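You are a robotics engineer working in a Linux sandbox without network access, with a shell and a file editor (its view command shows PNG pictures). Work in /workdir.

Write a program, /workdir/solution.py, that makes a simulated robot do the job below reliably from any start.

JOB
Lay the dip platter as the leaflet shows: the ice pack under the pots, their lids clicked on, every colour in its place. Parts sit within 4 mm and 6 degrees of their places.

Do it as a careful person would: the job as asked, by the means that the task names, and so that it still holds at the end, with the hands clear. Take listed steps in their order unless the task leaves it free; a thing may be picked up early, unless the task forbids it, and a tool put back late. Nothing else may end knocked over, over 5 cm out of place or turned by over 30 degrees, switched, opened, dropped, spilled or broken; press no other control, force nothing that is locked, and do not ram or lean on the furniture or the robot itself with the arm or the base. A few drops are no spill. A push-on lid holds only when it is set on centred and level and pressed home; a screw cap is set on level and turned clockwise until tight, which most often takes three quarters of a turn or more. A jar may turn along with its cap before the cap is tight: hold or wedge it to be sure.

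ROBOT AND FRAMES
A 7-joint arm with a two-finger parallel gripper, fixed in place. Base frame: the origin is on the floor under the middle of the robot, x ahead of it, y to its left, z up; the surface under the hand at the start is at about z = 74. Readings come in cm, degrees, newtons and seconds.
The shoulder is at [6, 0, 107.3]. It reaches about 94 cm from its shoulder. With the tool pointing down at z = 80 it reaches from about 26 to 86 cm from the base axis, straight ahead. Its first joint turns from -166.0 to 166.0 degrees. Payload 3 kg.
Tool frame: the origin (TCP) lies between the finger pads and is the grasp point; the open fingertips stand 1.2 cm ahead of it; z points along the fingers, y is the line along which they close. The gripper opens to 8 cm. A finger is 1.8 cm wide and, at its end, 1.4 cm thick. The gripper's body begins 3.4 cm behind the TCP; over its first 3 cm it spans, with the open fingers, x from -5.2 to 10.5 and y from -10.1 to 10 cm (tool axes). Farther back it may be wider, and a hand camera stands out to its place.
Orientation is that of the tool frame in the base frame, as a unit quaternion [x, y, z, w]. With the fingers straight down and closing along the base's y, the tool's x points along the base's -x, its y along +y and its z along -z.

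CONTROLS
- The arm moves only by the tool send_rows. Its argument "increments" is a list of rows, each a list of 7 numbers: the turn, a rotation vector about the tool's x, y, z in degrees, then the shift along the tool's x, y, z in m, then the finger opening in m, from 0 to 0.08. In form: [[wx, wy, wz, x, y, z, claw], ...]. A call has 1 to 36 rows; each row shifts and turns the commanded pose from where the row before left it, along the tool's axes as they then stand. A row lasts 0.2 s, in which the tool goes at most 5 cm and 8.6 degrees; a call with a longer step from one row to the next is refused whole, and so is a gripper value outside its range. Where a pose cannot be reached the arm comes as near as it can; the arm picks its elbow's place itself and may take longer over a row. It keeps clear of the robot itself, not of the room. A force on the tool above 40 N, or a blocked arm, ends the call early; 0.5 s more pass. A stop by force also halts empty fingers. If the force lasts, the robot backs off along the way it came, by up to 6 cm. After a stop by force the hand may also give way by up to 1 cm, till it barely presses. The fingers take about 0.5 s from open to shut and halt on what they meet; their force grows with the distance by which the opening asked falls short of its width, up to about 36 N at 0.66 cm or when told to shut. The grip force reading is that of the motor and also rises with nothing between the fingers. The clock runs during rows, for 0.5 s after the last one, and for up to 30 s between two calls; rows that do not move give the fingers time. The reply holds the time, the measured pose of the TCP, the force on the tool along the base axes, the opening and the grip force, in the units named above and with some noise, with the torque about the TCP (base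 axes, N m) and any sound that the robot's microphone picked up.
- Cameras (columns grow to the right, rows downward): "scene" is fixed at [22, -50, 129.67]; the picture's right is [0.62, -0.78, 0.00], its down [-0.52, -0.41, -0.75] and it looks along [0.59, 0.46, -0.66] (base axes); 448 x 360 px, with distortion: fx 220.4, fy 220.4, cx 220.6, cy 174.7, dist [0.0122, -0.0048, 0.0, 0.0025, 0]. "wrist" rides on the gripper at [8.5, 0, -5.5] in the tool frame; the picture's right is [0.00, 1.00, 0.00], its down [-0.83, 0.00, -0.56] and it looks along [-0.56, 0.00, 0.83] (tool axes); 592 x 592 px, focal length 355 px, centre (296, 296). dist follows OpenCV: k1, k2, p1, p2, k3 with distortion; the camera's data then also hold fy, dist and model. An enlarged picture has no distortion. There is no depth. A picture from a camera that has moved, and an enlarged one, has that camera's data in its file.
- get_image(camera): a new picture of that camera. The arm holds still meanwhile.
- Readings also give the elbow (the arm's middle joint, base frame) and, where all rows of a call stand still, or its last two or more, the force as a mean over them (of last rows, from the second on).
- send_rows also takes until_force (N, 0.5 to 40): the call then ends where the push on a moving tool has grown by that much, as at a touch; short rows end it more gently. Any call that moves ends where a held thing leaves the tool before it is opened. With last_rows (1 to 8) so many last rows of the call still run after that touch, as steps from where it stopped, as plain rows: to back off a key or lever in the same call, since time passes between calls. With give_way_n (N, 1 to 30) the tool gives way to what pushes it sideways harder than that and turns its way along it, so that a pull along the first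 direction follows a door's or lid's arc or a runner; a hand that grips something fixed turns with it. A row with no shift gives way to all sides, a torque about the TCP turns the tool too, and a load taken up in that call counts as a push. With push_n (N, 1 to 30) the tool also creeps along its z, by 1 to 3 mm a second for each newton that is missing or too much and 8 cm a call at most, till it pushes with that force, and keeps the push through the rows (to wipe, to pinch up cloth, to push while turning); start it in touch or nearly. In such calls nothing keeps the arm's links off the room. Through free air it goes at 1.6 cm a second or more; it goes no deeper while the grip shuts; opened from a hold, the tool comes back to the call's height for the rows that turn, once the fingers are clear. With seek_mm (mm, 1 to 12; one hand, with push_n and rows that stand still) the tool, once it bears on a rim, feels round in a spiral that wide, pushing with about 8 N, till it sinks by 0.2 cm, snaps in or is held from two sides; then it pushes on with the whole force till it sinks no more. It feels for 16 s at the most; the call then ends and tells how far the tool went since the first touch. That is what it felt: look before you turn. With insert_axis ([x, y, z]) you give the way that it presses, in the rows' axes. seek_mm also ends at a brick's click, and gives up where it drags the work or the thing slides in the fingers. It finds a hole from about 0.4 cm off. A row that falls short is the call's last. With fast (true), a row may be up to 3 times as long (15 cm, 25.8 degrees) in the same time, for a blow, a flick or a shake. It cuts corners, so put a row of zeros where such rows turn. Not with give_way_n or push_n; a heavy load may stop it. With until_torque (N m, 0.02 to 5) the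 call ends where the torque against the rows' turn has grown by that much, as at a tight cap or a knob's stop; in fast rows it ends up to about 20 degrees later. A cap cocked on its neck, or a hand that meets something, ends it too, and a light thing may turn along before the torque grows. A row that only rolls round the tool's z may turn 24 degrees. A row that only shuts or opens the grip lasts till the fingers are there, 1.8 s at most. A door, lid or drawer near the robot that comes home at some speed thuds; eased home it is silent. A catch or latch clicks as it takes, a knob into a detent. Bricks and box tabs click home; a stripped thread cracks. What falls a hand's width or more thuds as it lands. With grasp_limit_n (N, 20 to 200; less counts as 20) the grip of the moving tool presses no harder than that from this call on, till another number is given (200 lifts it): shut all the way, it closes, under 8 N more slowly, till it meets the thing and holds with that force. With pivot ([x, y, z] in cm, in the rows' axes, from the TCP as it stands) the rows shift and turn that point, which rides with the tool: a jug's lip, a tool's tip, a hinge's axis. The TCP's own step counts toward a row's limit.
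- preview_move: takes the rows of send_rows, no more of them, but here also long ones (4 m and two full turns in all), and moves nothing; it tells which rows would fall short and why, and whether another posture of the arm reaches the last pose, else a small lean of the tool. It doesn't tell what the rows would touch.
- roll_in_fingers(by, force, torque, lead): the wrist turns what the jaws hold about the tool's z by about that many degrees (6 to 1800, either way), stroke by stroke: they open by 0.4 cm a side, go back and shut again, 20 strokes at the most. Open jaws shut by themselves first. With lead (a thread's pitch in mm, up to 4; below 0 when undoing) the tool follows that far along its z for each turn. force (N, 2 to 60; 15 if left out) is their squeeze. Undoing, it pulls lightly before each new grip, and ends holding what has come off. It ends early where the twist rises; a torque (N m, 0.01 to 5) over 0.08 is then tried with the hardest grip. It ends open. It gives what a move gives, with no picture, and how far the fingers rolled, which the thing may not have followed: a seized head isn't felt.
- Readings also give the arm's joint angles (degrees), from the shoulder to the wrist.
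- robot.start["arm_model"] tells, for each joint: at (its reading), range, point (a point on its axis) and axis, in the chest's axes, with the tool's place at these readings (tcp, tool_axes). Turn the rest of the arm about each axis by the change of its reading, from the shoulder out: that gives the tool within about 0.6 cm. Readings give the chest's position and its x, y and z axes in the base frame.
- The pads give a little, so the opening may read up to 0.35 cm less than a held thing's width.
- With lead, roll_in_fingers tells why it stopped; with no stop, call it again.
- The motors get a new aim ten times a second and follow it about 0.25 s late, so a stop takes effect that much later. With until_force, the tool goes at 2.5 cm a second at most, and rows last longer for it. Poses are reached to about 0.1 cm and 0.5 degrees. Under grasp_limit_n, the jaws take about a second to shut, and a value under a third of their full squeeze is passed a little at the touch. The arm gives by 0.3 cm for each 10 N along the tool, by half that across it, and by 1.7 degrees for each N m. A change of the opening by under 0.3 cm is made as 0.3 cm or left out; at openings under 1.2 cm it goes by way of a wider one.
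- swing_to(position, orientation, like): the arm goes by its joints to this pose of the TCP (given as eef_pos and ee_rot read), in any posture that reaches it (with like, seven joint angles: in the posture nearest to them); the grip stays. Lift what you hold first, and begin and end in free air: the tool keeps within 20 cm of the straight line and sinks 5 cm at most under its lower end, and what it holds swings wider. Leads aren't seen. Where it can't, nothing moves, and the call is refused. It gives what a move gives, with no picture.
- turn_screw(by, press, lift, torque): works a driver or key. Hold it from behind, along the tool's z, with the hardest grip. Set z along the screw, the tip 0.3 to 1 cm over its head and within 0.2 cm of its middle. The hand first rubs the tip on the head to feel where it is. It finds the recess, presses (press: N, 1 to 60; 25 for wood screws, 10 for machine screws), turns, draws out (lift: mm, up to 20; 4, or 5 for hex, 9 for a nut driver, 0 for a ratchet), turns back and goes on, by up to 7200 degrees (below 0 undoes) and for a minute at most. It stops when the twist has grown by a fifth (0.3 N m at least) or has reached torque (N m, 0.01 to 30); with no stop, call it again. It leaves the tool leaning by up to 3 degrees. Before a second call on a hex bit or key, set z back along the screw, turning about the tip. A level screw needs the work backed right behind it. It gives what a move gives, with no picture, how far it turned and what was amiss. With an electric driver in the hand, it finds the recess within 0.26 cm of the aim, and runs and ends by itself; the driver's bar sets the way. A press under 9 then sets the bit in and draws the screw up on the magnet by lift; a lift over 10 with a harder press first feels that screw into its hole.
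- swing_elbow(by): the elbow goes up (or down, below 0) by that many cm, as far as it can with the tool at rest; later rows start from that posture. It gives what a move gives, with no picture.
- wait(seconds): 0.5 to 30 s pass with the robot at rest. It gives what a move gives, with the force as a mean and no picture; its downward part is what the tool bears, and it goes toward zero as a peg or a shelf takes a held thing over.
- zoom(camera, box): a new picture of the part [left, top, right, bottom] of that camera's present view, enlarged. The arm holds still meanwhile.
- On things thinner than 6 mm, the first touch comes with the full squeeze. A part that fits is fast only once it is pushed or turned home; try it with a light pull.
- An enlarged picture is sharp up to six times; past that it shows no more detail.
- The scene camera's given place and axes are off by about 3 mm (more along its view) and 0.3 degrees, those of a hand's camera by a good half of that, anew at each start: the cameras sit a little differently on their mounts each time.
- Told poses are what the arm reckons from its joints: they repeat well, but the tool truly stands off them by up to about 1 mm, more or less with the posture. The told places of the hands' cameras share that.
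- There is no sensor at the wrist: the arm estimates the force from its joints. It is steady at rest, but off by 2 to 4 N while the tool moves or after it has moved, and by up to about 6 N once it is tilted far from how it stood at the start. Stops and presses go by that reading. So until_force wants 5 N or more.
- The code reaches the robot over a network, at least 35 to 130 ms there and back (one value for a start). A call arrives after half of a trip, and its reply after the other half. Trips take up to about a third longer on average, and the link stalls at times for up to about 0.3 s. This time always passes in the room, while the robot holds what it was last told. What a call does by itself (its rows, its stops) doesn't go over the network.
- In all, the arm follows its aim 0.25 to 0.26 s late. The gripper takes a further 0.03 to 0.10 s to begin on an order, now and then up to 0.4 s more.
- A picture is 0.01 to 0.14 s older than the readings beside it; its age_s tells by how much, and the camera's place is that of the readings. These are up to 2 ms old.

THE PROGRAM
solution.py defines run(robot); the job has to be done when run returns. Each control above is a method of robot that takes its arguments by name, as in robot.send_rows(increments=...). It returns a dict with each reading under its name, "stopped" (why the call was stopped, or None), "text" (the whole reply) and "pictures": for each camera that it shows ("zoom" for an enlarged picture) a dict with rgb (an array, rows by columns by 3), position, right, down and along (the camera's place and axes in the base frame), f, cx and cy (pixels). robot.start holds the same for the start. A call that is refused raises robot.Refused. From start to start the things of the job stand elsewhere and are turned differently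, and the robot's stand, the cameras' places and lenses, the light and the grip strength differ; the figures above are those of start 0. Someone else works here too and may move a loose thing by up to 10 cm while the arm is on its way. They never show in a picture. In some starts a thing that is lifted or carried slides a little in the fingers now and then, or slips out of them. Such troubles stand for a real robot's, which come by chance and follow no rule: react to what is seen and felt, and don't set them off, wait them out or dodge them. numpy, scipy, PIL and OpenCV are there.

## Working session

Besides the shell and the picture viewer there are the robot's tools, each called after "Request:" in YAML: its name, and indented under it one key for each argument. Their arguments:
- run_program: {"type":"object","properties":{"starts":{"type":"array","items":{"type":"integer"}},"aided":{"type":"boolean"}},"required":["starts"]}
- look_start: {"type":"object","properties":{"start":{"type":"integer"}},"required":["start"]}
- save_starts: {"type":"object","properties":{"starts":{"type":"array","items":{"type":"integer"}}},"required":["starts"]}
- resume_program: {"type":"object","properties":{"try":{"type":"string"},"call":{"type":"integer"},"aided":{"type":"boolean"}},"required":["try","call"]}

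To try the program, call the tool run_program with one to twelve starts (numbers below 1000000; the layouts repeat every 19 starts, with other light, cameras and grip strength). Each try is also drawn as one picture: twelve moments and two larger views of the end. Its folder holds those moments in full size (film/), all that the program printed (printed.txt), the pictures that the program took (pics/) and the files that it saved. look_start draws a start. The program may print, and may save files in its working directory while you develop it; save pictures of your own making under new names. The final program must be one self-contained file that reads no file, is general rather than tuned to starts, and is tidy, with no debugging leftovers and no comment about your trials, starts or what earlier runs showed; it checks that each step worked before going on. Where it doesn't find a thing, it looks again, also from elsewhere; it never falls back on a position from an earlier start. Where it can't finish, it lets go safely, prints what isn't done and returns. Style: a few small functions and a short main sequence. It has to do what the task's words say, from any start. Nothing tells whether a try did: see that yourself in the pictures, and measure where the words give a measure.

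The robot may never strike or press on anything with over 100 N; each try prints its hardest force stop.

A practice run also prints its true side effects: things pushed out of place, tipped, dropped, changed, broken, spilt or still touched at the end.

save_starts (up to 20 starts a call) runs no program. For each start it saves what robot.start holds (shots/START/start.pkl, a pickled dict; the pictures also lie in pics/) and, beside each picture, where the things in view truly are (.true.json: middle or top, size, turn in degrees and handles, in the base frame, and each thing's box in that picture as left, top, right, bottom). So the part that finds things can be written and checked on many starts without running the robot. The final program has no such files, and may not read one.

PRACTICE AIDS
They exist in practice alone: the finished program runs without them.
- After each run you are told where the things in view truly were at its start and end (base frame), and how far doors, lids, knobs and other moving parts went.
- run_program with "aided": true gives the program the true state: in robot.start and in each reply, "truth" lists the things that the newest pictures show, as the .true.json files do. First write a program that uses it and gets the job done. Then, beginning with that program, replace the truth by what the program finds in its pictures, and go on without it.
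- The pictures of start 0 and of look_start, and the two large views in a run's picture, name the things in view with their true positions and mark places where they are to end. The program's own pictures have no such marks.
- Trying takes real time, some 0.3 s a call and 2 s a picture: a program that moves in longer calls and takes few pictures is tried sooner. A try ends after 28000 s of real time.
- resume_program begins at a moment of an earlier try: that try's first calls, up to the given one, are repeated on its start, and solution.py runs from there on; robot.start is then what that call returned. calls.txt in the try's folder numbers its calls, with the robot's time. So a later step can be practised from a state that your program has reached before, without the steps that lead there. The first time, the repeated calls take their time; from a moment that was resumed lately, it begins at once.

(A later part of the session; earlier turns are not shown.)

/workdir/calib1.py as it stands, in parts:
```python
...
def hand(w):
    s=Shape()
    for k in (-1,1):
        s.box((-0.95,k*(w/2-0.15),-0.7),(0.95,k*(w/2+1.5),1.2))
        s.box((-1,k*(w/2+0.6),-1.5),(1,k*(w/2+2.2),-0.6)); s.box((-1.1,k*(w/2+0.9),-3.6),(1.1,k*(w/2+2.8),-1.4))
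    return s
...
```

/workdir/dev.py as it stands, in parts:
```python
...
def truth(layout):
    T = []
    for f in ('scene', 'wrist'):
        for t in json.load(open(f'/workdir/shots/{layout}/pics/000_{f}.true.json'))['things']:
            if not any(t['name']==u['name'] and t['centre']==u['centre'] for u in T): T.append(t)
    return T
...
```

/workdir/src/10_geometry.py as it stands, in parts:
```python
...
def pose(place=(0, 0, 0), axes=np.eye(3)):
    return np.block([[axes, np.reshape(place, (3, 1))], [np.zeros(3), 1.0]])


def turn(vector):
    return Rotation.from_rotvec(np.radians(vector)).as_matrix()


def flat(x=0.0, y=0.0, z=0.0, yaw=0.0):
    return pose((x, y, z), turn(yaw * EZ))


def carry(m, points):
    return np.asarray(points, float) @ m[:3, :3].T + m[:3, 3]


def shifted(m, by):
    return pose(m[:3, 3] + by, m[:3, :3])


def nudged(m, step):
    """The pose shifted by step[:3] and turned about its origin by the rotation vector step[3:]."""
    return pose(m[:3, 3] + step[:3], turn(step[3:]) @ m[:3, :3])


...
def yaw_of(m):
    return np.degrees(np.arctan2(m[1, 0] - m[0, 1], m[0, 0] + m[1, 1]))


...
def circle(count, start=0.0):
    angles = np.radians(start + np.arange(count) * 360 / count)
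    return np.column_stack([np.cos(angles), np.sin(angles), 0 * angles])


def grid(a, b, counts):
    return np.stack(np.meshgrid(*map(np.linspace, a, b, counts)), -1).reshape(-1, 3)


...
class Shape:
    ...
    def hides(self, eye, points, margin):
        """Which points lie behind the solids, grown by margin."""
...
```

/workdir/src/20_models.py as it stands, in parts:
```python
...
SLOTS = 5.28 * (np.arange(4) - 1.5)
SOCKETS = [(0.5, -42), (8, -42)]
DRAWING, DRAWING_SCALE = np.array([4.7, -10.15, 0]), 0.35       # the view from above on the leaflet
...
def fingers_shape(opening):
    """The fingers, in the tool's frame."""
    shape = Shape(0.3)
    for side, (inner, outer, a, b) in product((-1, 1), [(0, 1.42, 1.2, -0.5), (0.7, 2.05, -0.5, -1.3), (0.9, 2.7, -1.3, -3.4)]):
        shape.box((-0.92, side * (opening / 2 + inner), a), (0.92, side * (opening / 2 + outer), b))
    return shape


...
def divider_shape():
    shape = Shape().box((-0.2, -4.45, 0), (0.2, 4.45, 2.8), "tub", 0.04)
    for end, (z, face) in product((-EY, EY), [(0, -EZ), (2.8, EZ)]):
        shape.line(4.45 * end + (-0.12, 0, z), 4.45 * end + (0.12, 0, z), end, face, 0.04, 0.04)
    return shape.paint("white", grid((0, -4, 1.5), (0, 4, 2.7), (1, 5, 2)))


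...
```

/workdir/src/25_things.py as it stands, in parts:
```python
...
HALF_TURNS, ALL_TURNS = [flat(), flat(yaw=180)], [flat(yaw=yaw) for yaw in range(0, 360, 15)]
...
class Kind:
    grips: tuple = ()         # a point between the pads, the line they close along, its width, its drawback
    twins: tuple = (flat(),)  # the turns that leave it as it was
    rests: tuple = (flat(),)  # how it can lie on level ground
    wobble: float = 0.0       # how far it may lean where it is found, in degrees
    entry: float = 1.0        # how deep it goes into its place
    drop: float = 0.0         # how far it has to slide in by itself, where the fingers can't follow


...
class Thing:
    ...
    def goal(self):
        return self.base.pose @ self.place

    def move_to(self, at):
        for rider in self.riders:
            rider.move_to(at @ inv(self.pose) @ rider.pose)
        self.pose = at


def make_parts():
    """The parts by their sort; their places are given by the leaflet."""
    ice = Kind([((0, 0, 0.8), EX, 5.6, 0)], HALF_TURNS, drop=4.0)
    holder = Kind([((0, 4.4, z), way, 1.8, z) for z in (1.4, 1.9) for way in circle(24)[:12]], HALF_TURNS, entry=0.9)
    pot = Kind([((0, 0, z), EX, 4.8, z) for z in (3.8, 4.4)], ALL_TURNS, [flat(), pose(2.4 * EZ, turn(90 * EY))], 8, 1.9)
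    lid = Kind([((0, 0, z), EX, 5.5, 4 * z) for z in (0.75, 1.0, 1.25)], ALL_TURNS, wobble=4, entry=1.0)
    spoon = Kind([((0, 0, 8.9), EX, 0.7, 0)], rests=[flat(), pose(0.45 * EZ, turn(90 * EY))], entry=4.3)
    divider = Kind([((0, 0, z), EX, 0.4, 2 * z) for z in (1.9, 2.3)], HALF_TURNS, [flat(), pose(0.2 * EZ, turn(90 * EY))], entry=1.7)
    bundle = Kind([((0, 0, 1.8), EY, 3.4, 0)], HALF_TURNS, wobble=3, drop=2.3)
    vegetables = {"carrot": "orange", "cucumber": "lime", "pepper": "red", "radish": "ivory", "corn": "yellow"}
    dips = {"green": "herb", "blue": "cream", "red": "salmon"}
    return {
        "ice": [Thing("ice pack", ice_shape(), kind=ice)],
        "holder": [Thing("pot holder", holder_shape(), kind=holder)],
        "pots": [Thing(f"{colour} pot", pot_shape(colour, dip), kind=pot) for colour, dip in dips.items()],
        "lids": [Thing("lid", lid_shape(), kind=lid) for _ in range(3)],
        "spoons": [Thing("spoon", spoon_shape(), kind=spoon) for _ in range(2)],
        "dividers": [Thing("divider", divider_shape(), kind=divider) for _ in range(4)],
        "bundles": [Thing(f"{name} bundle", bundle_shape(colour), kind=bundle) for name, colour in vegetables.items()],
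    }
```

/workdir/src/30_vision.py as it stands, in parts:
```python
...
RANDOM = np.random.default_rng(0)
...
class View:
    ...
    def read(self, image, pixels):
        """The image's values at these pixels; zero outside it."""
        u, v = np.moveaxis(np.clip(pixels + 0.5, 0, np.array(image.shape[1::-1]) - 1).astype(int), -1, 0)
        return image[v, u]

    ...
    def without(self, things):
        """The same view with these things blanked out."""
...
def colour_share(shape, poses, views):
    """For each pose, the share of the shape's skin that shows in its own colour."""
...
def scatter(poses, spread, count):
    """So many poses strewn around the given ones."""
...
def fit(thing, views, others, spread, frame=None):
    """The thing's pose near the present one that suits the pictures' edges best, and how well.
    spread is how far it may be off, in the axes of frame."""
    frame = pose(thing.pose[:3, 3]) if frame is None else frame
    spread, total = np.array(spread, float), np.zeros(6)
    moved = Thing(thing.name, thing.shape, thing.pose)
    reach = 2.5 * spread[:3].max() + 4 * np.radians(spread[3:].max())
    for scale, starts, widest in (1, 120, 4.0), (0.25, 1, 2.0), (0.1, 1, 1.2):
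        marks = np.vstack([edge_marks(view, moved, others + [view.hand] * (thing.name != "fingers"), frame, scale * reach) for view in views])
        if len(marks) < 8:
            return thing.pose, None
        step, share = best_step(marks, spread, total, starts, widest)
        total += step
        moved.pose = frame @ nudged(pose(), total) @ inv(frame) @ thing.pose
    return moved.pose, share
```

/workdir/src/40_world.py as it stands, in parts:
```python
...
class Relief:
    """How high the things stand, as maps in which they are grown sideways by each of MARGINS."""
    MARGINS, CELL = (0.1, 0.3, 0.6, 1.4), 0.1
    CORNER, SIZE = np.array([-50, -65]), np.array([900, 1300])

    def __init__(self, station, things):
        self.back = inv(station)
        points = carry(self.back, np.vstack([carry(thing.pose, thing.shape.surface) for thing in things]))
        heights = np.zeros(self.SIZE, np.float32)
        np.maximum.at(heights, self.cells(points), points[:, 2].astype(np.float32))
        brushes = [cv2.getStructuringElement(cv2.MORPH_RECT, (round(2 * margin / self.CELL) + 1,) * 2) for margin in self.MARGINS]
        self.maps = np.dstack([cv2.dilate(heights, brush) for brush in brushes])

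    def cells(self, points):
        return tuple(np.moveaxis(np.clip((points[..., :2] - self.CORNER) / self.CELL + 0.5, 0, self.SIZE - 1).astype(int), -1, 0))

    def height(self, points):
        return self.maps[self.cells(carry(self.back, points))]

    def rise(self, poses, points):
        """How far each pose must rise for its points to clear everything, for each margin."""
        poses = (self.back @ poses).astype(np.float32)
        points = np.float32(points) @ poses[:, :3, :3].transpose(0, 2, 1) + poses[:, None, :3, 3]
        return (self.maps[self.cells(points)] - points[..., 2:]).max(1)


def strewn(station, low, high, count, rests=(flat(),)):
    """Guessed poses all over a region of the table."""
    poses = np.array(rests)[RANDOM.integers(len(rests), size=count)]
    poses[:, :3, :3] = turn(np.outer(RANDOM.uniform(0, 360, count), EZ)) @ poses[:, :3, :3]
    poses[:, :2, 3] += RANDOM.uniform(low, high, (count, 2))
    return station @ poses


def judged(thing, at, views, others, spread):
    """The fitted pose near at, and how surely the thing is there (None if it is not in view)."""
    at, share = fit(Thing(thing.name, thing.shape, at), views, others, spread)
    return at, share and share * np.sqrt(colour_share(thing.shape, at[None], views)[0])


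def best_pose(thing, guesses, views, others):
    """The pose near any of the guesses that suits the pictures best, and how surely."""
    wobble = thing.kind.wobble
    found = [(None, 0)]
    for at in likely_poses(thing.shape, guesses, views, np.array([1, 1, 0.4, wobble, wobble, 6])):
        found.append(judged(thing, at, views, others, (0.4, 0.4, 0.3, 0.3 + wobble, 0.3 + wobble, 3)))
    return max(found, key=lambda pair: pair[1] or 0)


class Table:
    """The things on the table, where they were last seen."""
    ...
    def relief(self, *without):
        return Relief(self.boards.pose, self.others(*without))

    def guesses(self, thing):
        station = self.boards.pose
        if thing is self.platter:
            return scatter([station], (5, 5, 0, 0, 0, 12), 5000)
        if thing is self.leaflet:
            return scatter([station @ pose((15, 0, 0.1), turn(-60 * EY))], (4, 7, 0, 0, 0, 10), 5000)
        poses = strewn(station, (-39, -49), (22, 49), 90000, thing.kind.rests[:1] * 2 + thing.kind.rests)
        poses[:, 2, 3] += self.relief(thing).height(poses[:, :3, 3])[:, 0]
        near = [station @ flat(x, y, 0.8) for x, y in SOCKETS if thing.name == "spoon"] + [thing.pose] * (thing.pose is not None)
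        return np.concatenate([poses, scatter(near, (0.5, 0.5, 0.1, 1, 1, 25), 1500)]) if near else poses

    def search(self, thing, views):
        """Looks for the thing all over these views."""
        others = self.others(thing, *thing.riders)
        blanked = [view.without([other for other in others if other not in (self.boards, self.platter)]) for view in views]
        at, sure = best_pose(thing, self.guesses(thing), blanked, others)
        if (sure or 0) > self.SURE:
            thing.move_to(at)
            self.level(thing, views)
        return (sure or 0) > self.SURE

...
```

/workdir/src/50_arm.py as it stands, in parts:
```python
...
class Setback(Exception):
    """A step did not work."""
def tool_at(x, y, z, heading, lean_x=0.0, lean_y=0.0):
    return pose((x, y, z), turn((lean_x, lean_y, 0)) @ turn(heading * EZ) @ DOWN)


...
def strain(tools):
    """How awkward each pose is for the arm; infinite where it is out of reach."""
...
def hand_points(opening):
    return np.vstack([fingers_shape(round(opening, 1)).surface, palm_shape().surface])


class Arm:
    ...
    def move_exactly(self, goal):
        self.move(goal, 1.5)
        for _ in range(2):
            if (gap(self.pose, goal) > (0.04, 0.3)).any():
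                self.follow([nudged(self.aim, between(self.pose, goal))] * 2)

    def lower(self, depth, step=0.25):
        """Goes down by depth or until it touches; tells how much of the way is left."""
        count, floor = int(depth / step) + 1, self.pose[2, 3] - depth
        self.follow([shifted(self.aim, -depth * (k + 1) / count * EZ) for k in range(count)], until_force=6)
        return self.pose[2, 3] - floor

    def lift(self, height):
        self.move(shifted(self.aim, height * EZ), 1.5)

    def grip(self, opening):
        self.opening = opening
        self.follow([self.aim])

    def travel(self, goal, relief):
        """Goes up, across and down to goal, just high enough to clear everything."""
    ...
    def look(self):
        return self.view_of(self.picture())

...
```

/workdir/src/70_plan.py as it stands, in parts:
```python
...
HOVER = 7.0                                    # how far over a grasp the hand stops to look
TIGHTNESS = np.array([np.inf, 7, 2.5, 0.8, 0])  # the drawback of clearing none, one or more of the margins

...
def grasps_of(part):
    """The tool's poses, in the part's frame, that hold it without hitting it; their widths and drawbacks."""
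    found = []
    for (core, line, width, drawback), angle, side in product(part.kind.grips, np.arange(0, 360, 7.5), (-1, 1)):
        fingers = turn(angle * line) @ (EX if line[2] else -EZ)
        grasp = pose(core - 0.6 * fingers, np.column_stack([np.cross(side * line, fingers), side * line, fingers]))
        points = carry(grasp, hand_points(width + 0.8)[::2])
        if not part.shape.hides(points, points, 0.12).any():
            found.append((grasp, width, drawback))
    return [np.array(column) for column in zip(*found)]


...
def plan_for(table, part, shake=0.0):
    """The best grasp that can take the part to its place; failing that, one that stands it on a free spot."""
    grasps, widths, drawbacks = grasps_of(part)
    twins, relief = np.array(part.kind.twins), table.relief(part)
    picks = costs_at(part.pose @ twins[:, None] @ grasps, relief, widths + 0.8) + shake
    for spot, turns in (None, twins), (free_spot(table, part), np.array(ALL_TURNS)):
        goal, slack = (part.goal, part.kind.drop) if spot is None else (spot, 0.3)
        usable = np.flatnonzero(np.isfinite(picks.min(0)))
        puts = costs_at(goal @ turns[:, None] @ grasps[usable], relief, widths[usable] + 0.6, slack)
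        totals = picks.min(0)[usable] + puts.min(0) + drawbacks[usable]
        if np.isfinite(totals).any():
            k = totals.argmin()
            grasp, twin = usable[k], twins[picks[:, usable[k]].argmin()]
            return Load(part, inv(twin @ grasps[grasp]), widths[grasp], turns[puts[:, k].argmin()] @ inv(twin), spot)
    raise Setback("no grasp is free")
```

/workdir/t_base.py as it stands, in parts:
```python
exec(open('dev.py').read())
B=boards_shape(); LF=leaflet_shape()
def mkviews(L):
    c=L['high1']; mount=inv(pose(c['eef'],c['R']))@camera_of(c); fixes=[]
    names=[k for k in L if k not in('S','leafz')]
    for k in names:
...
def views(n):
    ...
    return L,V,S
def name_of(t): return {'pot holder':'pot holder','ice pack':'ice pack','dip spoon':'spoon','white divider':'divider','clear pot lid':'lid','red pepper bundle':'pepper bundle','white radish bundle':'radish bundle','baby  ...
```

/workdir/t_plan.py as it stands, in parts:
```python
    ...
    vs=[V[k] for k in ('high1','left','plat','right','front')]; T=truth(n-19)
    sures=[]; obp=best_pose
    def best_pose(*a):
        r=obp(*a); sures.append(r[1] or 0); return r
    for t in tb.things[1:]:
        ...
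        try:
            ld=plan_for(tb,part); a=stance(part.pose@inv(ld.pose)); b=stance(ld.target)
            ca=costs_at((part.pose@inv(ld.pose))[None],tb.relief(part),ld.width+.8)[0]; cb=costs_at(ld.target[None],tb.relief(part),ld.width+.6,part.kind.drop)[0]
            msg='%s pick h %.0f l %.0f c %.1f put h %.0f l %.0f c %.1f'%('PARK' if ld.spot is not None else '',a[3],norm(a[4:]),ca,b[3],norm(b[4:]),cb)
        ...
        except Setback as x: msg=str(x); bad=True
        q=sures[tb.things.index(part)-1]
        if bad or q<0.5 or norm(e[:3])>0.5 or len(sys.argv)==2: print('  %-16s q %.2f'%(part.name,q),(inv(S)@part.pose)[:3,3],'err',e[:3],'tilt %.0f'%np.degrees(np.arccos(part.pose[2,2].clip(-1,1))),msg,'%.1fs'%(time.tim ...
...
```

```bash
cd /workdir && python3 - <<'E'
s=open('src/40_world.py').read()
a=s.index('    def guesses(self, thing):')
s=s[:a]+'''    def floor_under(self, points):
        """The height of the table or the board there."""
        return self.boards.pose[2, 3] + np.minimum(self.ground.height(points)[..., 0], 0.8)

    @cached_property
    def ground(self):
        return Relief(self.boards.pose, [self.boards])

    def guesses(self, thing):
        """Lots of guessed poses, in batches from the likeliest kind on."""
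        station = self.boards.pose
        if thing is self.platter:
            yield scatter([station], (5, 5, 0, 0, 0, 12), 5000)
        elif thing is self.leaflet:
            yield scatter([station @ pose((15, 0, 0.1), turn(-60 * EY))], (4, 7, 0, 0, 0, 10), 5000)
        else:
            for rest in thing.kind.rests:
                poses = strewn(station, (-39, -49), (22, 49), 100000, rest)
                poses[:, 2, 3] += self.relief(thing).height(poses[:, :3, 3])[:, 0]
                if thing.name == "spoon" and rest[2, 2] > 0.5:
                    seats = [station @ flat(x, y, 0.8) for x, y in SOCKETS] + ([thing.goal] if thing.base else [])
                    poses = scatter(seats, (0.3, 0.3, 0, 1, 1, 20), 2000)
                yield poses

    def search(self, thing, views):
        """Looks for the thing all over these views."""
        others = self.others(thing, *thing.riders)
        blanked = [view.without([other for other in others if other not in (self.boards, self.platter)]) for view in views]
        for guesses in self.guesses(thing):
            at, sure = best_pose(thing, guesses, blanked, others)
            if sure > self.SURE + 0.08:
                self.settle(thing, at, views)
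                return True
        return False

    def confirm(self, thing, views, spread=0.35):
        """Whether the thing is about where it was; refines its pose."""
        tilt = 1 + thing.kind.wobble / 2
        at, sure = judged(thing, thing.pose, views, self.others(thing), (spread, spread, spread, tilt, tilt, 8 * spread))
        if sure > self.SURE:
            self.settle(thing, at, views)
        return sure > self.SURE

    def settle(self, thing, at, views):
        """Takes the thing to lie level on what is under it, unless the pictures speak against that."""
        centre, others = thing.shape.surface.mean(0), self.others(thing)
        middle = pose(carry(at, centre))
        sight = views[-1].camera[:3, 3] - middle[:3, 3]
        points = carry(at, thing.shape.surface[::5])
        options = [(shifted(at, sight / sight[2] * max(0, (self.floor_under(points) - points[:, 2]).max())), thing.kind.wobble / 3 + 0.1, 0)]
        rest = max(thing.kind.rests, key=lambda rest: at[2, :3] @ rest[2, :3])
        tilt = np.degrees(np.cross(at[:3, :3] @ rest[2, :3], EZ))
        level = nudged(middle, np.r_[0, 0, 0, tilt]) @ inv(middle) @ at
        for floor in [self.floor_under(middle[:3, 3])] + ([thing.goal[2, 3]] if thing.base else []):
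            sink = floor + rest[2, 3] - level[2, 3]
            if norm(tilt) < 14 and abs(sink) < 1.3:
                options.append((shifted(level, sight / sight[2] * sink), 0.01, 0.12))
        fitted = [(*judged(thing, start, views, others, (0.2, 0.2, 0.01 + lean / 20, lean, lean, 1.5)), bonus) for start, lean, bonus in options]
        thing.move_to(max(fitted, key=lambda option: option[1] + option[2])[0])
'''
s=s.replace('''def strewn(station, low, high, count, rests=(flat(),)):
    """Guessed poses all over a region of the table."""
    poses = np.array(rests)[RANDOM.integers(len(rests), size=count)]
''','''def strewn(station, low, high, count, rest=flat()):
    """Guessed poses all over a region of the table."""
    poses = np.tile(rest, (count, 1, 1))
''')
s=s.replace('''and how surely the thing is there (None if it is not in view)."""''','''and how surely the thing is there."""''')
s=s.replace("return at, share and share * np.sqrt(colour_share(thing.shape, at[None], views)[0])","return at, share * min(1, 0.5 + colour_share(thing.shape, at[None], views)[0])")
s=s.replace("return max(found, key=lambda pair: pair[1] or 0)","return max(found, key=lambda pair: pair[1])")
open('src/40_world.py','w').write(s)
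s=open('src/30_vision.py').read()
s=s.replace("return thing.pose, None","return thing.pose, 0.0")
open('src/30_vision.py','w').write(s)
s=open('src/60_survey.py').read()
s=s.replace("(sure or 0)","sure")
open('src/60_survey.py','w').write(s)
s=open('src/20_models.py').read()
s=s.replace("""    for side, (inner, outer, a, b) in product((-1, 1), [(0, 1.42, 1.2, -0.5), (0.7, 2.05, -0.5, -1.3), (0.9, 2.7, -1.3, -3.4)]):
""","""    steps = [(0, 1.44, 1.2, 0.5), (0, 1.62, 0.5, -0.5), (0.7, 2.05, -0.5, -1.3), (0.9, 2.4, -1.3, -1.9), (0.9, 2.75, -1.9, -3.4)]
    for side, (inner, outer, a, b) in product((-1, 1), steps):
""")
open('src/20_models.py','w').write(s)
s=open('src/25_things.py').read()
s=s.replace("ice = Kind([((0, 0, 0.8), EX, 5.6, 0)]","ice = Kind([((0, 0, z), EX, 5.55, z) for z in (0.8, 1.0)]")
s=s.replace("for way in circle(24)[:12]]","for way in circle(12)[:6]]")
open('src/25_things.py','w').write(s)
s=open('src/70_plan.py').read()
s=s.replace("widths + 0.8) + shake","widths + PLAY) + shake").replace("widths[usable] + 0.6","widths[usable] + PLAY").replace("hand_points(width + 0.8)","hand_points(width + PLAY)")
s=s.replace("TIGHTNESS =","PLAY = 0.65                                    # how much wider than the part the fingers open\nTIGHTNESS =")
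open('src/70_plan.py','w').write(s)
E
sed -i 's/ld.width+.8/ld.width+PLAY/; s/ld.width+.6/ld.width+PLAY/' t_plan.py
python3 - <<'E'
s=open('/workdir/t_plan.py').read()
s=s.replace("r=obp(*a); sures.append(r[1] or 0); return r","r=obp(*a); sures[a[0]]=r[1]; return r").replace("sures=[]","sures={}").replace("q=sures[tb.things.index(part)-1]","q=sures[part]")
open('/workdir/t_plan.py','w').write(s)
E
export OMP_NUM_THREADS=1 OPENBLAS_NUM_THREADS=1; (python3 t_plan.py 29 > /tmp/a.txt 2>&1 &  python3 t_plan.py 30 27 > /tmp/b.txt 2>&1; wait); cat /tmp/a.txt /tmp/b.txt
```

```text
29 boards [-0.07  0.07 -0.08  0.05 -0.09 -0.03] 0.76 2.2s
   ['red pot', 'blue pot', 'green pot', 'corn bundle', 'radish bundle', 'pepper bundle', 'cucumber bundle', 'carrot bundle'] 44.7s
  ice pack         q 0.81 [-1.3  30.56  0.72] err [ 0.03  0.11 -0.08] tilt 0 no grasp is free 0.1s
  pot holder       q 0.76 [ 7.44 30.55  1.85] err [0.01 0.09 0.05] tilt 0  pick h 75 l 15 c 2.7 put h 75 l 15 c 1.2 1.0s
  red pot          q 0.61 [ 12.07 -36.21   0.71] err [-0.61 -0.55  0.81] tilt 22 no grasp is free 0.1s
  blue pot         q 0.61 [  7.88 -20.42   0.72] err [ 0.07  0.06 -0.08] tilt 0  pick h -11 l 8 c 0.4 put h 120 l 8 c 0.5 0.7s
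  green pot        q 0.62 [  7.86 -27.93   0.72] err [-0.04  0.03 -0.08] tilt 0  pick h 21 l 7 c 1.8 put h 120 l 8 c 0.5 0.6s
  lid              q 0.81 [ -0.51 -27.93   0.72] err [0. 0. 0.] tilt 0  pick h -9 l 0 c 0.0 put h 45 l 0 c 0.8 1.0s
  lid              q 0.80 [ -0.51 -35.38   0.72] err [0. 0. 0.] tilt 0  pick h 26 l 8 c 1.1 put h 45 l 8 c 1.1 0.9s
  lid              q 0.78 [ -0.47 -20.43   0.71] err [0. 0. 0.] tilt 0  pick h 66 l 0 c 0.1 put h 45 l 0 c 0.8 1.0s
  spoon            q 0.74 [  0.56 -41.91   0.72] err [-0.01  0.08 -0.08] tilt 0  pick h -44 l 8 c 0.9 put h -45 l 7 c 0.7 0.2s
  spoon            q 0.52 [  8.18 -41.97   0.72] err [ 0.11  0.13 -0.08] tilt 0 no grasp is free 0.1s
  divider          q 0.67 [-7.5  37.05  0.72] err [ 0.05  0.12 -0.08] tilt 0  pick h 135 l 0 c 0.2 put h 45 l 0 c 0.0 0.2s
  divider          q 0.48 [-10.35 -21.04   0.72] err [ 32.71 -30.97  -0.08] tilt 0 no grasp is free 0.1s
  divider          q 0.74 [-11.52  37.04   0.82] err [0.02 0.07 0.02] tilt 0  pick h 135 l 0 c 0.2 put h 45 l 0 c 0.0 0.2s
  divider          q 0.75 [-7.51 24.09  0.72] err [ 0.01  0.15 -0.08] tilt 0  pick h 135 l 0 c 0.2 put h 45 l 0 c 0.0 0.2s
  corn bundle      q 0.56 [-13.47 -43.33   0.72] err [0. 0. 0.] tilt 0  pick h -59 l 0 c 0.2 put h 45 l 0 c 6.7 0.2s
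  radish bundle    q 0.62 [ -9.32 -19.43   0.73] err [ 0.    0.09 -0.07] tilt 0 no grasp is free 0.1s
  pepper bundle    q 0.68 [ -9.44 -24.9    0.72] err [-0.12  0.04 -0.08] tilt 0  pick h 45 l 0 c 2.5 put h 45 l 0 c 6.7 0.2s
  cucumber bundle  q 0.65 [-20.19 -29.08  -0.08] err [-0.05  0.18 -0.08] tilt 0  pick h -58 l 0 c 0.2 put h 45 l 0 c 6.7 0.2s
  carrot bundle    q 0.67 [-10.89 -33.05   0.72] err [ 0.03  0.16 -0.08] tilt 0  pick h -53 l 0 c 0.2 put h 45 l 0 c 6.7 0.2s
30 boards [-0.18  0.05  0.    0.03 -0.2   0.24] 0.71 2.2s
   ['red pot', 'blue pot', 'green pot', 'corn bundle', 'radish bundle', 'pepper bundle', 'cucumber bundle', 'carrot bundle'] 45.0s
  ice pack         q 0.86 [-1.38 30.47  0.8 ] err [ 0.02 -0.03  0.  ] tilt 0 no grasp is free 0.1s
  divider          q 0.56 [-11.58  38.34   1.29] err [0.02 1.34 0.49] tilt 0  pick h 90 l 8 c 0.4 put h 0 l 8 c 0.3 0.2s
  divider          q 0.47 [-18.74  51.37   0.  ] err [-7.14 14.37 -0.8 ] tilt 0 no grasp is free 0.1s
  corn bundle      q 0.64 [ -9.45 -35.93   0.8 ] err [0. 0. 0.] tilt 0  pick h -3 l 0 c 7.0 put h 0 l 0 c 6.7 0.2s
27 boards [-0.04 -0.05 -0.05  0.15 -0.14  0.04] 0.76 1.8s
   ['red pot', 'blue pot', 'green pot', 'corn bundle', 'radish bundle', 'pepper bundle', 'cucumber bundle', 'carrot bundle'] 54.4s
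  ice pack         q 0.88 [-1.39 30.48  0.75] err [ 0.03 -0.01 -0.05] tilt 0 no grasp is free 0.2s
  red pot          q 0.63 [ 11.28 -35.     0.97] err [-1.32 -1.45  1.17] tilt 27  pick h 200 l 33 c 11.0 put h -45 l 53 c 14.4 0.3s
  spoon            q 0.49 [  9.54 -43.16   0.75] err [ 1.82  0.35 -0.05] tilt 0 PARK pick h -34 l 45 c 13.9 put h -0 l 45 c 10.4 0.2s
  divider          q 0.67 [-11.58  38.55   0.75] err [-1.09  1.2  -0.05] tilt 0  pick h 135 l 0 c 0.1 put h 45 l 0 c 0.0 0.2s
  divider          q 0.55 [ -8.51 -19.8    0.75] err [ 30.24 -31.6   -0.05] tilt 0 no grasp is free 0.3s
  radish bundle    q 0.64 [ -9.36 -19.57   0.75] err [ 0.08  0.06 -0.05] tilt 0 no grasp is free 0.2s
  pepper bundle    q 0.69 [ -9.51 -25.05   0.75] err [-0.05 -0.12 -0.05] tilt 0 no grasp is free 0.2s
```

```bash
cd /workdir && cat > t_reach.py <<'E'
exec(open('t_base.py').read())
for l in range(19):
    S=get(19+l)['S']; T=truth(l); out=[]
    for t in T:
        d=np.hypot(t['centre'][0]-6,t['centre'][1])
        if d>81 and 'holder' not in t['name']: out.append('%s %.1f tilt %d az %.0f at %s'%(name_of(t),d,t['tilt'],np.degrees(np.arctan2(t['centre'][1],t['centre'][0]-6)),carry(inv(S),t['centre'])))
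    print(l,S[:2,3],round(yaw_of(S)),out)
S=get(29)['S']; tb=Table(); tb.boards.pose=S; tb.platter.pose=S; ice=tb.parts['ice'][0]; ice.pose=S@flat(-1.4,30.5,0.8); h=tb.parts['holder'][0]; h.pose=S@flat(7.4,30.5,1.8)
g,w,d=grasps_of(ice); print(len(g)); R=tb.relief(ice)
for at in (ice.pose,S@flat(5,0,0.8)):
    tools=at@g; ok=np.isfinite(strain(tools)); print(R.rise(tools[ok],hand_points(6.2)),strain(tools[ok]))
E
python3 t_reach.py
```

```text
0 [68.1  5.5] 0 []
1 [68.1  5.5] 0 []
2 [68.1 10.5] 0 []
3 [68.1 15.5] 0 []
4 [68.1 20.5] 0 []
5 [68.1 10.5] 0 []
6 [68.1  0.5] 0 ['red pot 83.1 tilt 17 az -25 at [ 13.3 -35.5   3.1]', 'spoon 81.5 tilt 0 az -31 at [  8.  -42.    6.4]']
7 [68.1 15.5] 0 []
8 [47.76 55.62] 45 ['red pot 85.8 tilt 17 az 28 at [ 13.24 -34.91   3.1 ]', 'spoon 83.4 tilt 0 az 22 at [  8.   -42.12   6.4 ]']
9 [68.1 10.5] 0 []
10 [51.36 52.02] 45 ['red pot 87.6 tilt 21 az 24 at [ 12.88 -36.25   3.2 ]', 'spoon 85.4 tilt 0 az 19 at [  8.   -41.98   6.4 ]']
11 [68.1 20.5] 0 []
12 [68.1  5.5] 0 []
13 [68.1 15.5] 0 []
14 [68.1 10.5] 0 []
15 [68.1 10.5] 0 []
16 [68.1 15.5] 0 []
17 [68.1 15.5] 0 []
18 [68.1 10.5] 0 []
72
[[0.55 1.25 1.25 1.25]
 [0.67 1.36 1.36 1.36]
 [0.79 1.47 1.47 1.47]
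 [0.91 1.56 1.56 1.56]
 [0.67 1.36 1.36 1.36]
 [0.35 1.05 1.05 1.05]
 [0.47 1.16 1.16 1.16]
 [0.59 1.27 1.27 1.27]
 [0.71 1.36 1.36 1.36]
 [0.47 1.16 1.16 1.16]] [0.2  0.48 1.35 2.78 2.22 0.2  0.48 1.35 2.78 2.16]
[[3.8  3.8  3.8  3.8 ]
 [3.8  3.8  3.8  3.8 ]
 [3.91 3.91 3.91 3.91]
 [3.91 3.91 3.91 3.91]
 [4.02 4.02 4.02 4.02]
 [4.02 4.02 4.02 4.02]
 [4.11 4.11 4.11 4.11]
 [4.11 4.11 4.11 4.11]
 [4.18 4.18 4.18 4.18]
 [4.24 4.24 4.24 4.24]
 [4.24 4.24 4.24 4.24]
 [4.18 4.18 4.18 4.18]
 [4.11 4.11 4.11 4.11]
 [4.11 4.11 4.11 4.11]
 [4.02 4.02 4.02 4.02]
 [4.02 4.02 4.02 4.02]
 [3.91 3.91 3.91 3.91]
 [3.91 3.91 3.91 3.91]
 [3.6  3.6  3.6  3.6 ]
 [3.6  3.6  3.6  3.6 ]
 [3.71 3.71 3.71 3.71]
 [3.71 3.71 3.71 3.71]
 [3.82 3.82 3.82 3.82]
 [3.82 3.82 3.82 3.82]
 [3.91 3.91 3.91 3.91]
 [3.91 3.91 3.91 3.91]
 [3.98 3.98 3.98 3.98]
 [4.04 4.04 4.04 4.04]
 [4.04 4.04 4.04 4.04]
 [3.98 3.98 3.98 3.98]
 [3.91 3.91 3.91 3.91]
 [3.91 3.91 3.91 3.91]
 [3.82 3.82 3.82 3.82]
 [3.82 3.82 3.82 3.82]
 [3.71 3.71 3.71 3.71]
 [3.71 3.71 3.71 3.71]] [0.36 0.36 0.64 0.65 1.51 1.51 2.94 2.94 4.95 7.54 7.68 4.95 2.94 2.95 1.5  1.51 0.64 0.65 0.36 0.36 0.64 0.65 1.51 1.51 2.94 2.94 4.95 7.54 7.6  4.95 2.94 2.95 1.5
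 1.51 0.64 0.65]
```

```bash
cd /workdir && python3 - <<'E'
s=open('src/40_world.py').read()
s=s.replace("MARGINS, CELL = (0.1, 0.3, 0.6, 1.4), 0.1","MARGINS, CELL = (0, 0.1, 0.3, 0.6, 1.4), 0.1")
s=s.replace("""        brushes = [cv2.getStructuringElement(cv2.MORPH_RECT, (round(2 * margin / self.CELL) + 1,) * 2) for margin in self.MARGINS]
""","""        heights = cv2.morphologyEx(heights, cv2.MORPH_CLOSE, np.ones((3, 3)))
        brushes = [cv2.getStructuringElement(cv2.MORPH_ELLIPSE, (round(2 * margin / self.CELL) + 1,) * 2) for margin in self.MARGINS]
""")
a=s.index('        else:\n            for rest in thing.kind.rests:'); b=s.index('    def search(')
s=s[:a]+'''        else:
            if thing.kind.seats:
                yield scatter([station @ seat for seat in thing.kind.seats], (0.3, 0.3, 0, 1, 1, 5), 1500)
            for rest in thing.kind.rests:
                poses = strewn(station, (-39, -49), (22, 49), 100000, rest)
                poses[:, 2, 3] += self.relief(thing).height(poses[:, :3, 3])[:, 1]
                yield poses

'''+s[b:]
s=s.replace("(0.4, 0.4, 0.3, 0.3 + wobble, 0.3 + wobble, 3)","(0.6, 0.6, 0.3, 0.3 + wobble, 0.3 + wobble, 3)")
open('src/40_world.py','w').write(s)
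s=open('src/20_models.py').read()
s=s.replace("steps = [(0, 1.44, 1.2, 0.5), (0, 1.62, 0.5, -0.5),","steps = [(0, 1.47, 1.2, 0.1), (0, 1.62, 0.1, -0.5),")
s=s.replace("""grid((0, -4, 1.5), (0, 4, 2.7), (1, 5, 2))""","""grid((0, -4.2, 1.8), (0, 4.2, 2.7), (1, 6, 2))""")
open('src/20_models.py','w').write(s)
s=open('src/25_things.py').read()
a=s.index('def make_parts'); b=s.index('    vegetables =')
s=s[:a]+'''def make_parts():
    """The parts by their sort; their places are given by the leaflet."""
    ice = Kind([((0, 0, z), EX, 5.55, z) for z in (0.8, 1.0)], HALF_TURNS, drop=4.0)
    holder = Kind([((0, 4.4, z), way, 1.8, z) for z in (1.4, 1.9) for way in circle(12)[:6]], HALF_TURNS, entry=0.9)
    pot = Kind([((0, 0, z), EX, 4.8, z) for z in (3.8, 4.4)], ALL_TURNS, [flat(), pose(2.4 * EZ, turn(90 * EY))], wobble=8, entry=1.9)
    lid = Kind([((0, 0, z), EX, 5.5, 4 * z) for z in (0.75, 1.0, 1.25)], ALL_TURNS, wobble=4)
    spoon = Kind([((0, 0, 8.9), EX, 0.7, 0)], rests=[flat(), pose(0.45 * EZ, turn(90 * EY))], entry=4.3,
                 seats=[flat(x, y, 0.8) for x, y in SOCKETS])
    divider = Kind([((0, 0, z), EX, 0.4, 2 * z) for z in (1.9, 2.3)], HALF_TURNS, [flat(), pose(0.2 * EZ, turn(90 * EY))], entry=1.7,
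                   seats=[flat(x, y, 0.8) for x, y in RACKS])
    bundle = Kind([((0, 0, z), EY, 3.4, 4 * z) for z in (1.8, 2.1)], HALF_TURNS, wobble=3, drop=2.3)
'''+s[b:]
s=s.replace("    wobble: float","    seats: tuple = ()         # where the boards have a stand for it\n    wobble: float")
open('src/25_things.py','w').write(s)
s=open('src/20_models.py').read()
s=s.replace("SOCKETS = [(0.5, -42), (8, -42)]","SOCKETS, RACKS = [(0.5, -42), (8, -42)], list(product((-11.6, -7.6), (24, 37)))      # stands on the boards")
open('src/20_models.py','w').write(s)
E
cat > src/70_plan.py <<'E'


# ---------------------------------------------------------------- choosing a grasp

PLAYS = {1.1: 0.0, 0.5: 3.0}                         # how much wider than the part the fingers open, and its drawback
TIGHTNESS = np.array([np.inf, 12, 6, 2.5, 0.8, 0])   # the drawback of clearing none, one or more of the margins
DETOUR = 14                                          # that of putting a part down for a new grasp


@dataclass
class Load:
    """A part and how it is held, or is to be held."""
    part: Thing
    pose: np.ndarray          # in the tool's frame
    width: float
    opening: float
    twin: np.ndarray          # how it is turned at its goal
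    spot: np.ndarray = None   # where it is put down on the way, for a new grasp
    seen: np.ndarray = None   # its pose in the tool's frame as the camera last saw it

    @property
    def grasp(self):
        return self.part.pose @ inv(self.pose)

    @property
    def target(self):
        return (self.part.goal if self.spot is None else self.spot) @ self.twin @ inv(self.pose)


@lru_cache(None)
def grasps_of(part):
    """The tool's poses, in the part's frame, that hold it without hitting it; their widths and drawbacks."""
    found = []
    for (core, line, width, drawback), angle, side in product(part.kind.grips, np.arange(0, 360, 7.5), (-1, 1)):
        fingers = turn(angle * line) @ (EX if line[2] else -EZ)
        grasp = pose(core - 0.6 * fingers, np.column_stack([np.cross(side * line, fingers), side * line, fingers]))
        points = carry(grasp, hand_points(width + 0.6)[::2])
        if not part.shape.hides(points, points, 0.12).any():
            found.append((grasp, width, drawback))
    return [np.array(column) for column in zip(*found)]


def costs_at(tools, relief, openings, slack=0.0):
    """For each pose of the tool, how awkward and how tight it is there; it may stay higher by slack."""
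    poses, openings = tools.reshape(-1, 4, 4), np.broadcast_to(openings, tools.shape[:-2]).ravel()
    costs = strain(poses)
    for opening in np.unique(openings):
        chosen = np.flatnonzero(np.isfinite(costs) & (openings == opening))
        for some in np.array_split(chosen, len(chosen) // 200 + 1):
            rise = relief.rise(poses[some], hand_points(opening)) + 0.08
            costs[some] += TIGHTNESS[(rise < slack).sum(1)] + 4 * np.maximum(rise[:, 1], 0) * (slack > 0)
    return costs.reshape(tools.shape[:-2])


def free_spot(table, part):
    """The nearest bare stretch of table with room for the part and the hand."""
    spots = np.array([table.boards.pose @ pose(place) for place in grid((-31, -36, 0), (-20, 36, 0), (5, 25, 1))])
    room = np.vstack([radius * circle(24) for radius in np.linspace(0, 5 + norm(part.shape.surface[:, :2], axis=1).max(), 7)])
    crowded = table.relief(part).rise(spots, room)[:, -1]
    return spots[np.argmin(norm(spots[:, :2, 3] - part.pose[:2, 3], axis=1) + 100 * crowded + 100 * (norm(spots[:, :2, 3], axis=1) < 42))]


def plan_for(table, part, tool):
    """The best grasp that takes the part to its place, or to a free spot if that is much easier."""
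    grasps, widths, drawbacks = grasps_of(part)
    twins, relief = np.array(part.kind.twins), table.relief(part)
    tools = part.pose @ twins[:, None] @ grasps
    picks = np.array([costs_at(tools, relief, widths + play) + cost for play, cost in PLAYS.items()])
    picks = (picks + 0.3 * norm(tools[..., :3, :3] - tool[:3, :3], axis=(2, 3)) + drawbacks).reshape(-1, len(grasps))
    usable = np.flatnonzero(np.isfinite(picks.min(0)))
    best, lowest = None, np.inf
    for spot, turns, slack, cost in (None, twins, part.kind.drop, 0), (free_spot(table, part), np.array(ALL_TURNS), 0, DETOUR):
        if len(usable) and picks.min() + cost < lowest:
            puts = costs_at((part.goal if spot is None else spot) @ turns[:, None] @ grasps[usable], relief, widths[usable] + 0.6, slack)
            totals = picks.min(0)[usable] + puts.min(0) + cost
            k, grasp = totals.argmin(), usable[totals.argmin()]
            play, twin = divmod(picks[:, grasp].argmin(), len(twins))
            if totals[k] < lowest:
                lowest, opening = totals[k], widths[grasp] + list(PLAYS)[play]
                best = Load(part, inv(twins[twin] @ grasps[grasp]), widths[grasp], opening, turns[puts[:, k].argmin()] @ inv(twins[twin]), spot)
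    if best is None:
        raise Setback("no grasp is free")
    return best
E
cat > src/80_job.py <<'E'


# ---------------------------------------------------------------- laying one part

HOVER = 7.0       # how far over a grasp the hand stops to look


def hover_over(arm, table, part):
    """Goes over the part until it shows where it is expected; gives the plan for it."""
    load = plan_for(table, part, arm.pose)
    for _ in range(4):
        over = shifted(load.grasp, HOVER * EZ)
        arm.opening = max(load.opening, 4.0)
        arm.travel(over, table.relief())
        if not table.confirm(part, [arm.look()], 0.5):
            raise Setback("it is not where it was")
        load = plan_for(table, part, arm.pose)
        if (gap(over, shifted(load.grasp, HOVER * EZ)) < (2.0, 20)).all():
            return load
    raise Setback("it does not keep still")


def in_hand(arm, table, load, view, spread):
    """The held part's pose in the tool's frame as the view shows it, and how surely."""
    part, tool = load.part, view.hand.pose
    thing = Thing(part.name, part.shape, tool @ (load.pose if load.seen is None else load.seen))
    at, share = fit(thing, [view], [], spread, tool)
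    return inv(tool) @ at, share


def pick_up(arm, table, load):
    arm.opening = load.opening
    arm.move_exactly(shifted(load.grasp, 3.0 * EZ))
    if arm.lower(3.0, 0.4) > 0.4:
        raise Setback("the fingers met something")
    arm.grip(0.0)
    if abs(arm.width - load.width) > 0.3:
        arm.grip(load.opening)
        raise Setback("the fingers did not close on it")
    load.pose = shifted(load.pose, (inv(arm.pose) @ load.grasp)[:3, 3] * (1, 0, 1))
    load.pose, _ = in_hand(arm, table, load, view := arm.look(), (0.1, 0.03, 0.03, 1, 1, 0.5))
    load.seen, _ = in_hand(arm, table, load, view, SLIDE)
    for thing in table.things:
        thing.riders = [rider for rider in thing.riders if rider is not load.part]
    arm.load = load
    arm.lift(load.part.kind.entry + 1)


SLIDE = (0.25, 0.04, 0.3, 1.0, 4.0, 0.6)


def aim_again(arm, table, load):
    """Sees how the part now lies in the fingers and where exactly its place is."""
    part, view = load.part, arm.look()
    seen, share = in_hand(arm, table, load, view, SLIDE)
    if share > table.SURE and (gap(seen, load.seen) > (0.08, 1.0)).any():
        load.pose, load.seen = seen @ inv(load.seen) @ load.pose, seen
    part.pose = view.hand.pose @ load.pose
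    if load.spot is None:
        base, others = part.base, table.others(part.base)
        at, share = fit(base, [view], others, (0.2, 0.2, 0.01, 0.01, 0.01, 0.5))
        if share < table.SURE:
            raise Setback("its place has moved")
        base.move_to(at)


def put_down(arm, table, load):
    part, entry = load.part, load.part.kind.entry
    for attempt in range(4):
        relief = table.relief(part)
        rise = max(0, relief.rise(load.target[None], hand_points(load.width + 0.6))[0, 1] + 0.05)
        arm.travel(shifted(load.target, (rise + entry + 4.5) * EZ), relief)
        aim_again(arm, table, load)
        rise = max(0, relief.rise(load.target[None], hand_points(load.width + 0.6))[0, 1] + 0.05)
        miss = RANDOM.normal(size=3) * (0.1, 0.1, 0) * (attempt > 1)
        arm.move_exactly(shifted(load.target, (rise + entry + 0.6) * EZ + miss))
        if arm.lower(entry + 0.6 + 0.1 * (rise == 0)) < 0.45:
            return let_go(arm, load)
        arm.lift(entry + 2)
    raise Setback("it does not go in")


def let_go(arm, load):
    arm.load = None
    arm.grip(load.width + 0.6)
    load.part.pose = load.target @ load.pose
    arm.lift(HOVER)


def in_place(part):
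    middle = pose(part.shape.surface.mean(0))
    return any((gap(part.pose @ twin @ middle, part.goal @ middle) < (0.37, 8 if twin is ALL_TURNS else 5)).all() for twin in part.kind.twins)
E
python3 - <<'E'
s=open('/workdir/t_plan.py').read()
s=s.replace("plan_for(tb,part)","plan_for(tb,part,tool_at(0,0,0,0))").replace("ld.width+PLAY)[0]","ld.opening)[0]").replace("ld.width+PLAY","ld.width+.6").replace("ca+cb>9","ca+cb>14")
open('/workdir/t_plan.py','w').write(s)
E
export OMP_NUM_THREADS=1 OPENBLAS_NUM_THREADS=1; (python3 t_plan.py 29 > /tmp/a.txt 2>&1 &  python3 t_plan.py 30 27 > /tmp/b.txt 2>&1; wait); cat /tmp/a.txt /tmp/b.txt
```

```text
29 boards [-0.08  0.06 -0.05  0.04 -0.09 -0.04] 0.76 2.0s
   ['red pot', 'blue pot', 'green pot', 'corn bundle', 'radish bundle', 'pepper bundle', 'cucumber bundle', 'carrot bundle'] 40.0s
  ice pack         q 0.81 [-1.31 30.55  0.75] err [ 0.03  0.1  -0.05] tilt 0 PARK pick h 135 l 0 c 12.2 put h 60 l 0 c 0.0 0.5s
  pot holder       q 0.77 [ 7.45 30.56  1.84] err [0.02 0.09 0.04] tilt 0  pick h 75 l 15 c 2.8 put h 75 l 15 c 1.2 1.2s
  red pot          q 0.62 [ 11.01 -35.97   1.06] err [-1.52 -1.12  1.16] tilt 30 no grasp is free 0.2s
  blue pot         q 0.62 [  7.86 -20.42   0.75] err [ 0.05  0.05 -0.05] tilt 0  pick h -1 l 7 c 0.3 put h 105 l 8 c 0.4 1.2s
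  green pot        q 0.62 [  7.81 -27.93   0.75] err [-0.07 -0.01 -0.05] tilt 0  pick h 28 l 7 c 1.6 put h 105 l 8 c 0.4 1.0s
  lid              q 0.82 [ -0.53 -27.93   0.74] err [0. 0. 0.] tilt 0  pick h -11 l 0 c 0.1 put h 45 l 0 c 0.8 1.8s
  lid              q 0.81 [ -0.52 -35.38   0.74] err [0. 0. 0.] tilt 0  pick h 15 l 8 c 1.1 put h 45 l 8 c 1.1 1.6s
  lid              q 0.77 [ -0.48 -20.44   0.74] err [0. 0. 0.] tilt 0  pick h 75 l 0 c 0.1 put h 45 l 0 c 0.8 1.8s
  spoon            q 0.74 [  0.54 -41.91   0.74] err [-0.03  0.07 -0.06] tilt 0  pick h -44 l 8 c 0.8 put h -45 l 7 c 0.7 0.3s
  spoon            q 0.66 [  8.1  -41.93   0.74] err [ 0.04  0.1  -0.06] tilt 0 no grasp is free 0.2s
  divider          q 0.77 [-11.53  24.07   0.75] err [-0.02  0.09 -0.05] tilt 0  pick h 135 l 0 c 0.2 put h 45 l 0 c 0.0 0.4s
  divider          q 0.79 [-7.51 24.09  0.75] err [ 0.01  0.14 -0.05] tilt 0  pick h 135 l 0 c 0.2 put h 45 l 0 c 0.0 0.4s
  divider          q 0.73 [-7.51 37.05  0.75] err [ 0.05  0.11 -0.05] tilt 0  pick h 135 l 0 c 1.0 put h 45 l 0 c 0.0 0.4s
  divider          q 0.75 [-11.5   37.06   0.88] err [0.02 0.1  0.08] tilt 2  pick h 135 l 2 c 0.2 put h 45 l 0 c 0.0 0.4s
  corn bundle      q 0.56 [-13.48 -43.33   0.75] err [0. 0. 0.] tilt 0  pick h -59 l 0 c 0.2 put h 45 l 0 c 6.7 0.6s
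  radish bundle    q 0.63 [ -9.33 -19.39   0.75] err [-0.03  0.12 -0.05] tilt 0  pick h 45 l 0 c 2.5 put h 45 l 0 c 6.7 0.5s
  pepper bundle    q 0.69 [ -9.45 -24.9    0.74] err [-0.12  0.04 -0.06] tilt 0  pick h 45 l 0 c 2.5 put h 45 l 0 c 6.7 0.5s
  cucumber bundle  q 0.67 [-20.18 -29.08  -0.06] err [-0.05  0.19 -0.06] tilt 0  pick h -58 l 0 c 0.2 put h 45 l 0 c 6.7 0.6s
  carrot bundle    q 0.68 [-10.88 -33.03   0.74] err [ 0.02  0.17 -0.06] tilt 0  pick h -53 l 0 c 0.2 put h 45 l 0 c 6.7 0.6s
30 boards [-0.17  0.05 -0.04  0.02 -0.17  0.25] 0.71 2.1s
   ['red pot', 'blue pot', 'green pot', 'corn bundle', 'radish bundle', 'pepper bundle', 'cucumber bundle', 'carrot bundle'] 41.1s
  ice pack         q 0.85 [-1.36 30.49  0.76] err [ 0.04 -0.01 -0.04] tilt 0 PARK pick h 90 l 15 c 13.3 put h 30 l 15 c 1.2 0.4s
27 boards [-0.14 -0.13 -0.07  0.08 -0.16  0.21] 0.75 1.8s
   ['red pot', 'blue pot', 'green pot', 'corn bundle', 'radish bundle', 'pepper bundle', 'cucumber bundle', 'carrot bundle'] 39.9s
  ice pack         q 0.88 [-1.37 30.49  0.73] err [ 0.03  0.01 -0.07] tilt 0 PARK pick h 135 l 8 c 14.1 put h 60 l 8 c 0.3 0.4s
  red pot          q 0.63 [ 12.43 -35.05   0.58] err [-0.47 -0.67  0.78] tilt 18 no grasp is free 0.3s
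  spoon            q 0.65 [  8.05 -42.1    0.73] err [ 0.01  0.04 -0.07] tilt 0 PARK pick h -43 l 45 c 14.1 put h 15 l 45 c 10.4 0.4s
  divider          q 0.79 [-11.6   36.19   0.73] err [ 0.57 -0.49 -0.07] tilt 0  pick h 134 l 0 c 0.9 put h 45 l 0 c 0.0 0.4s
```

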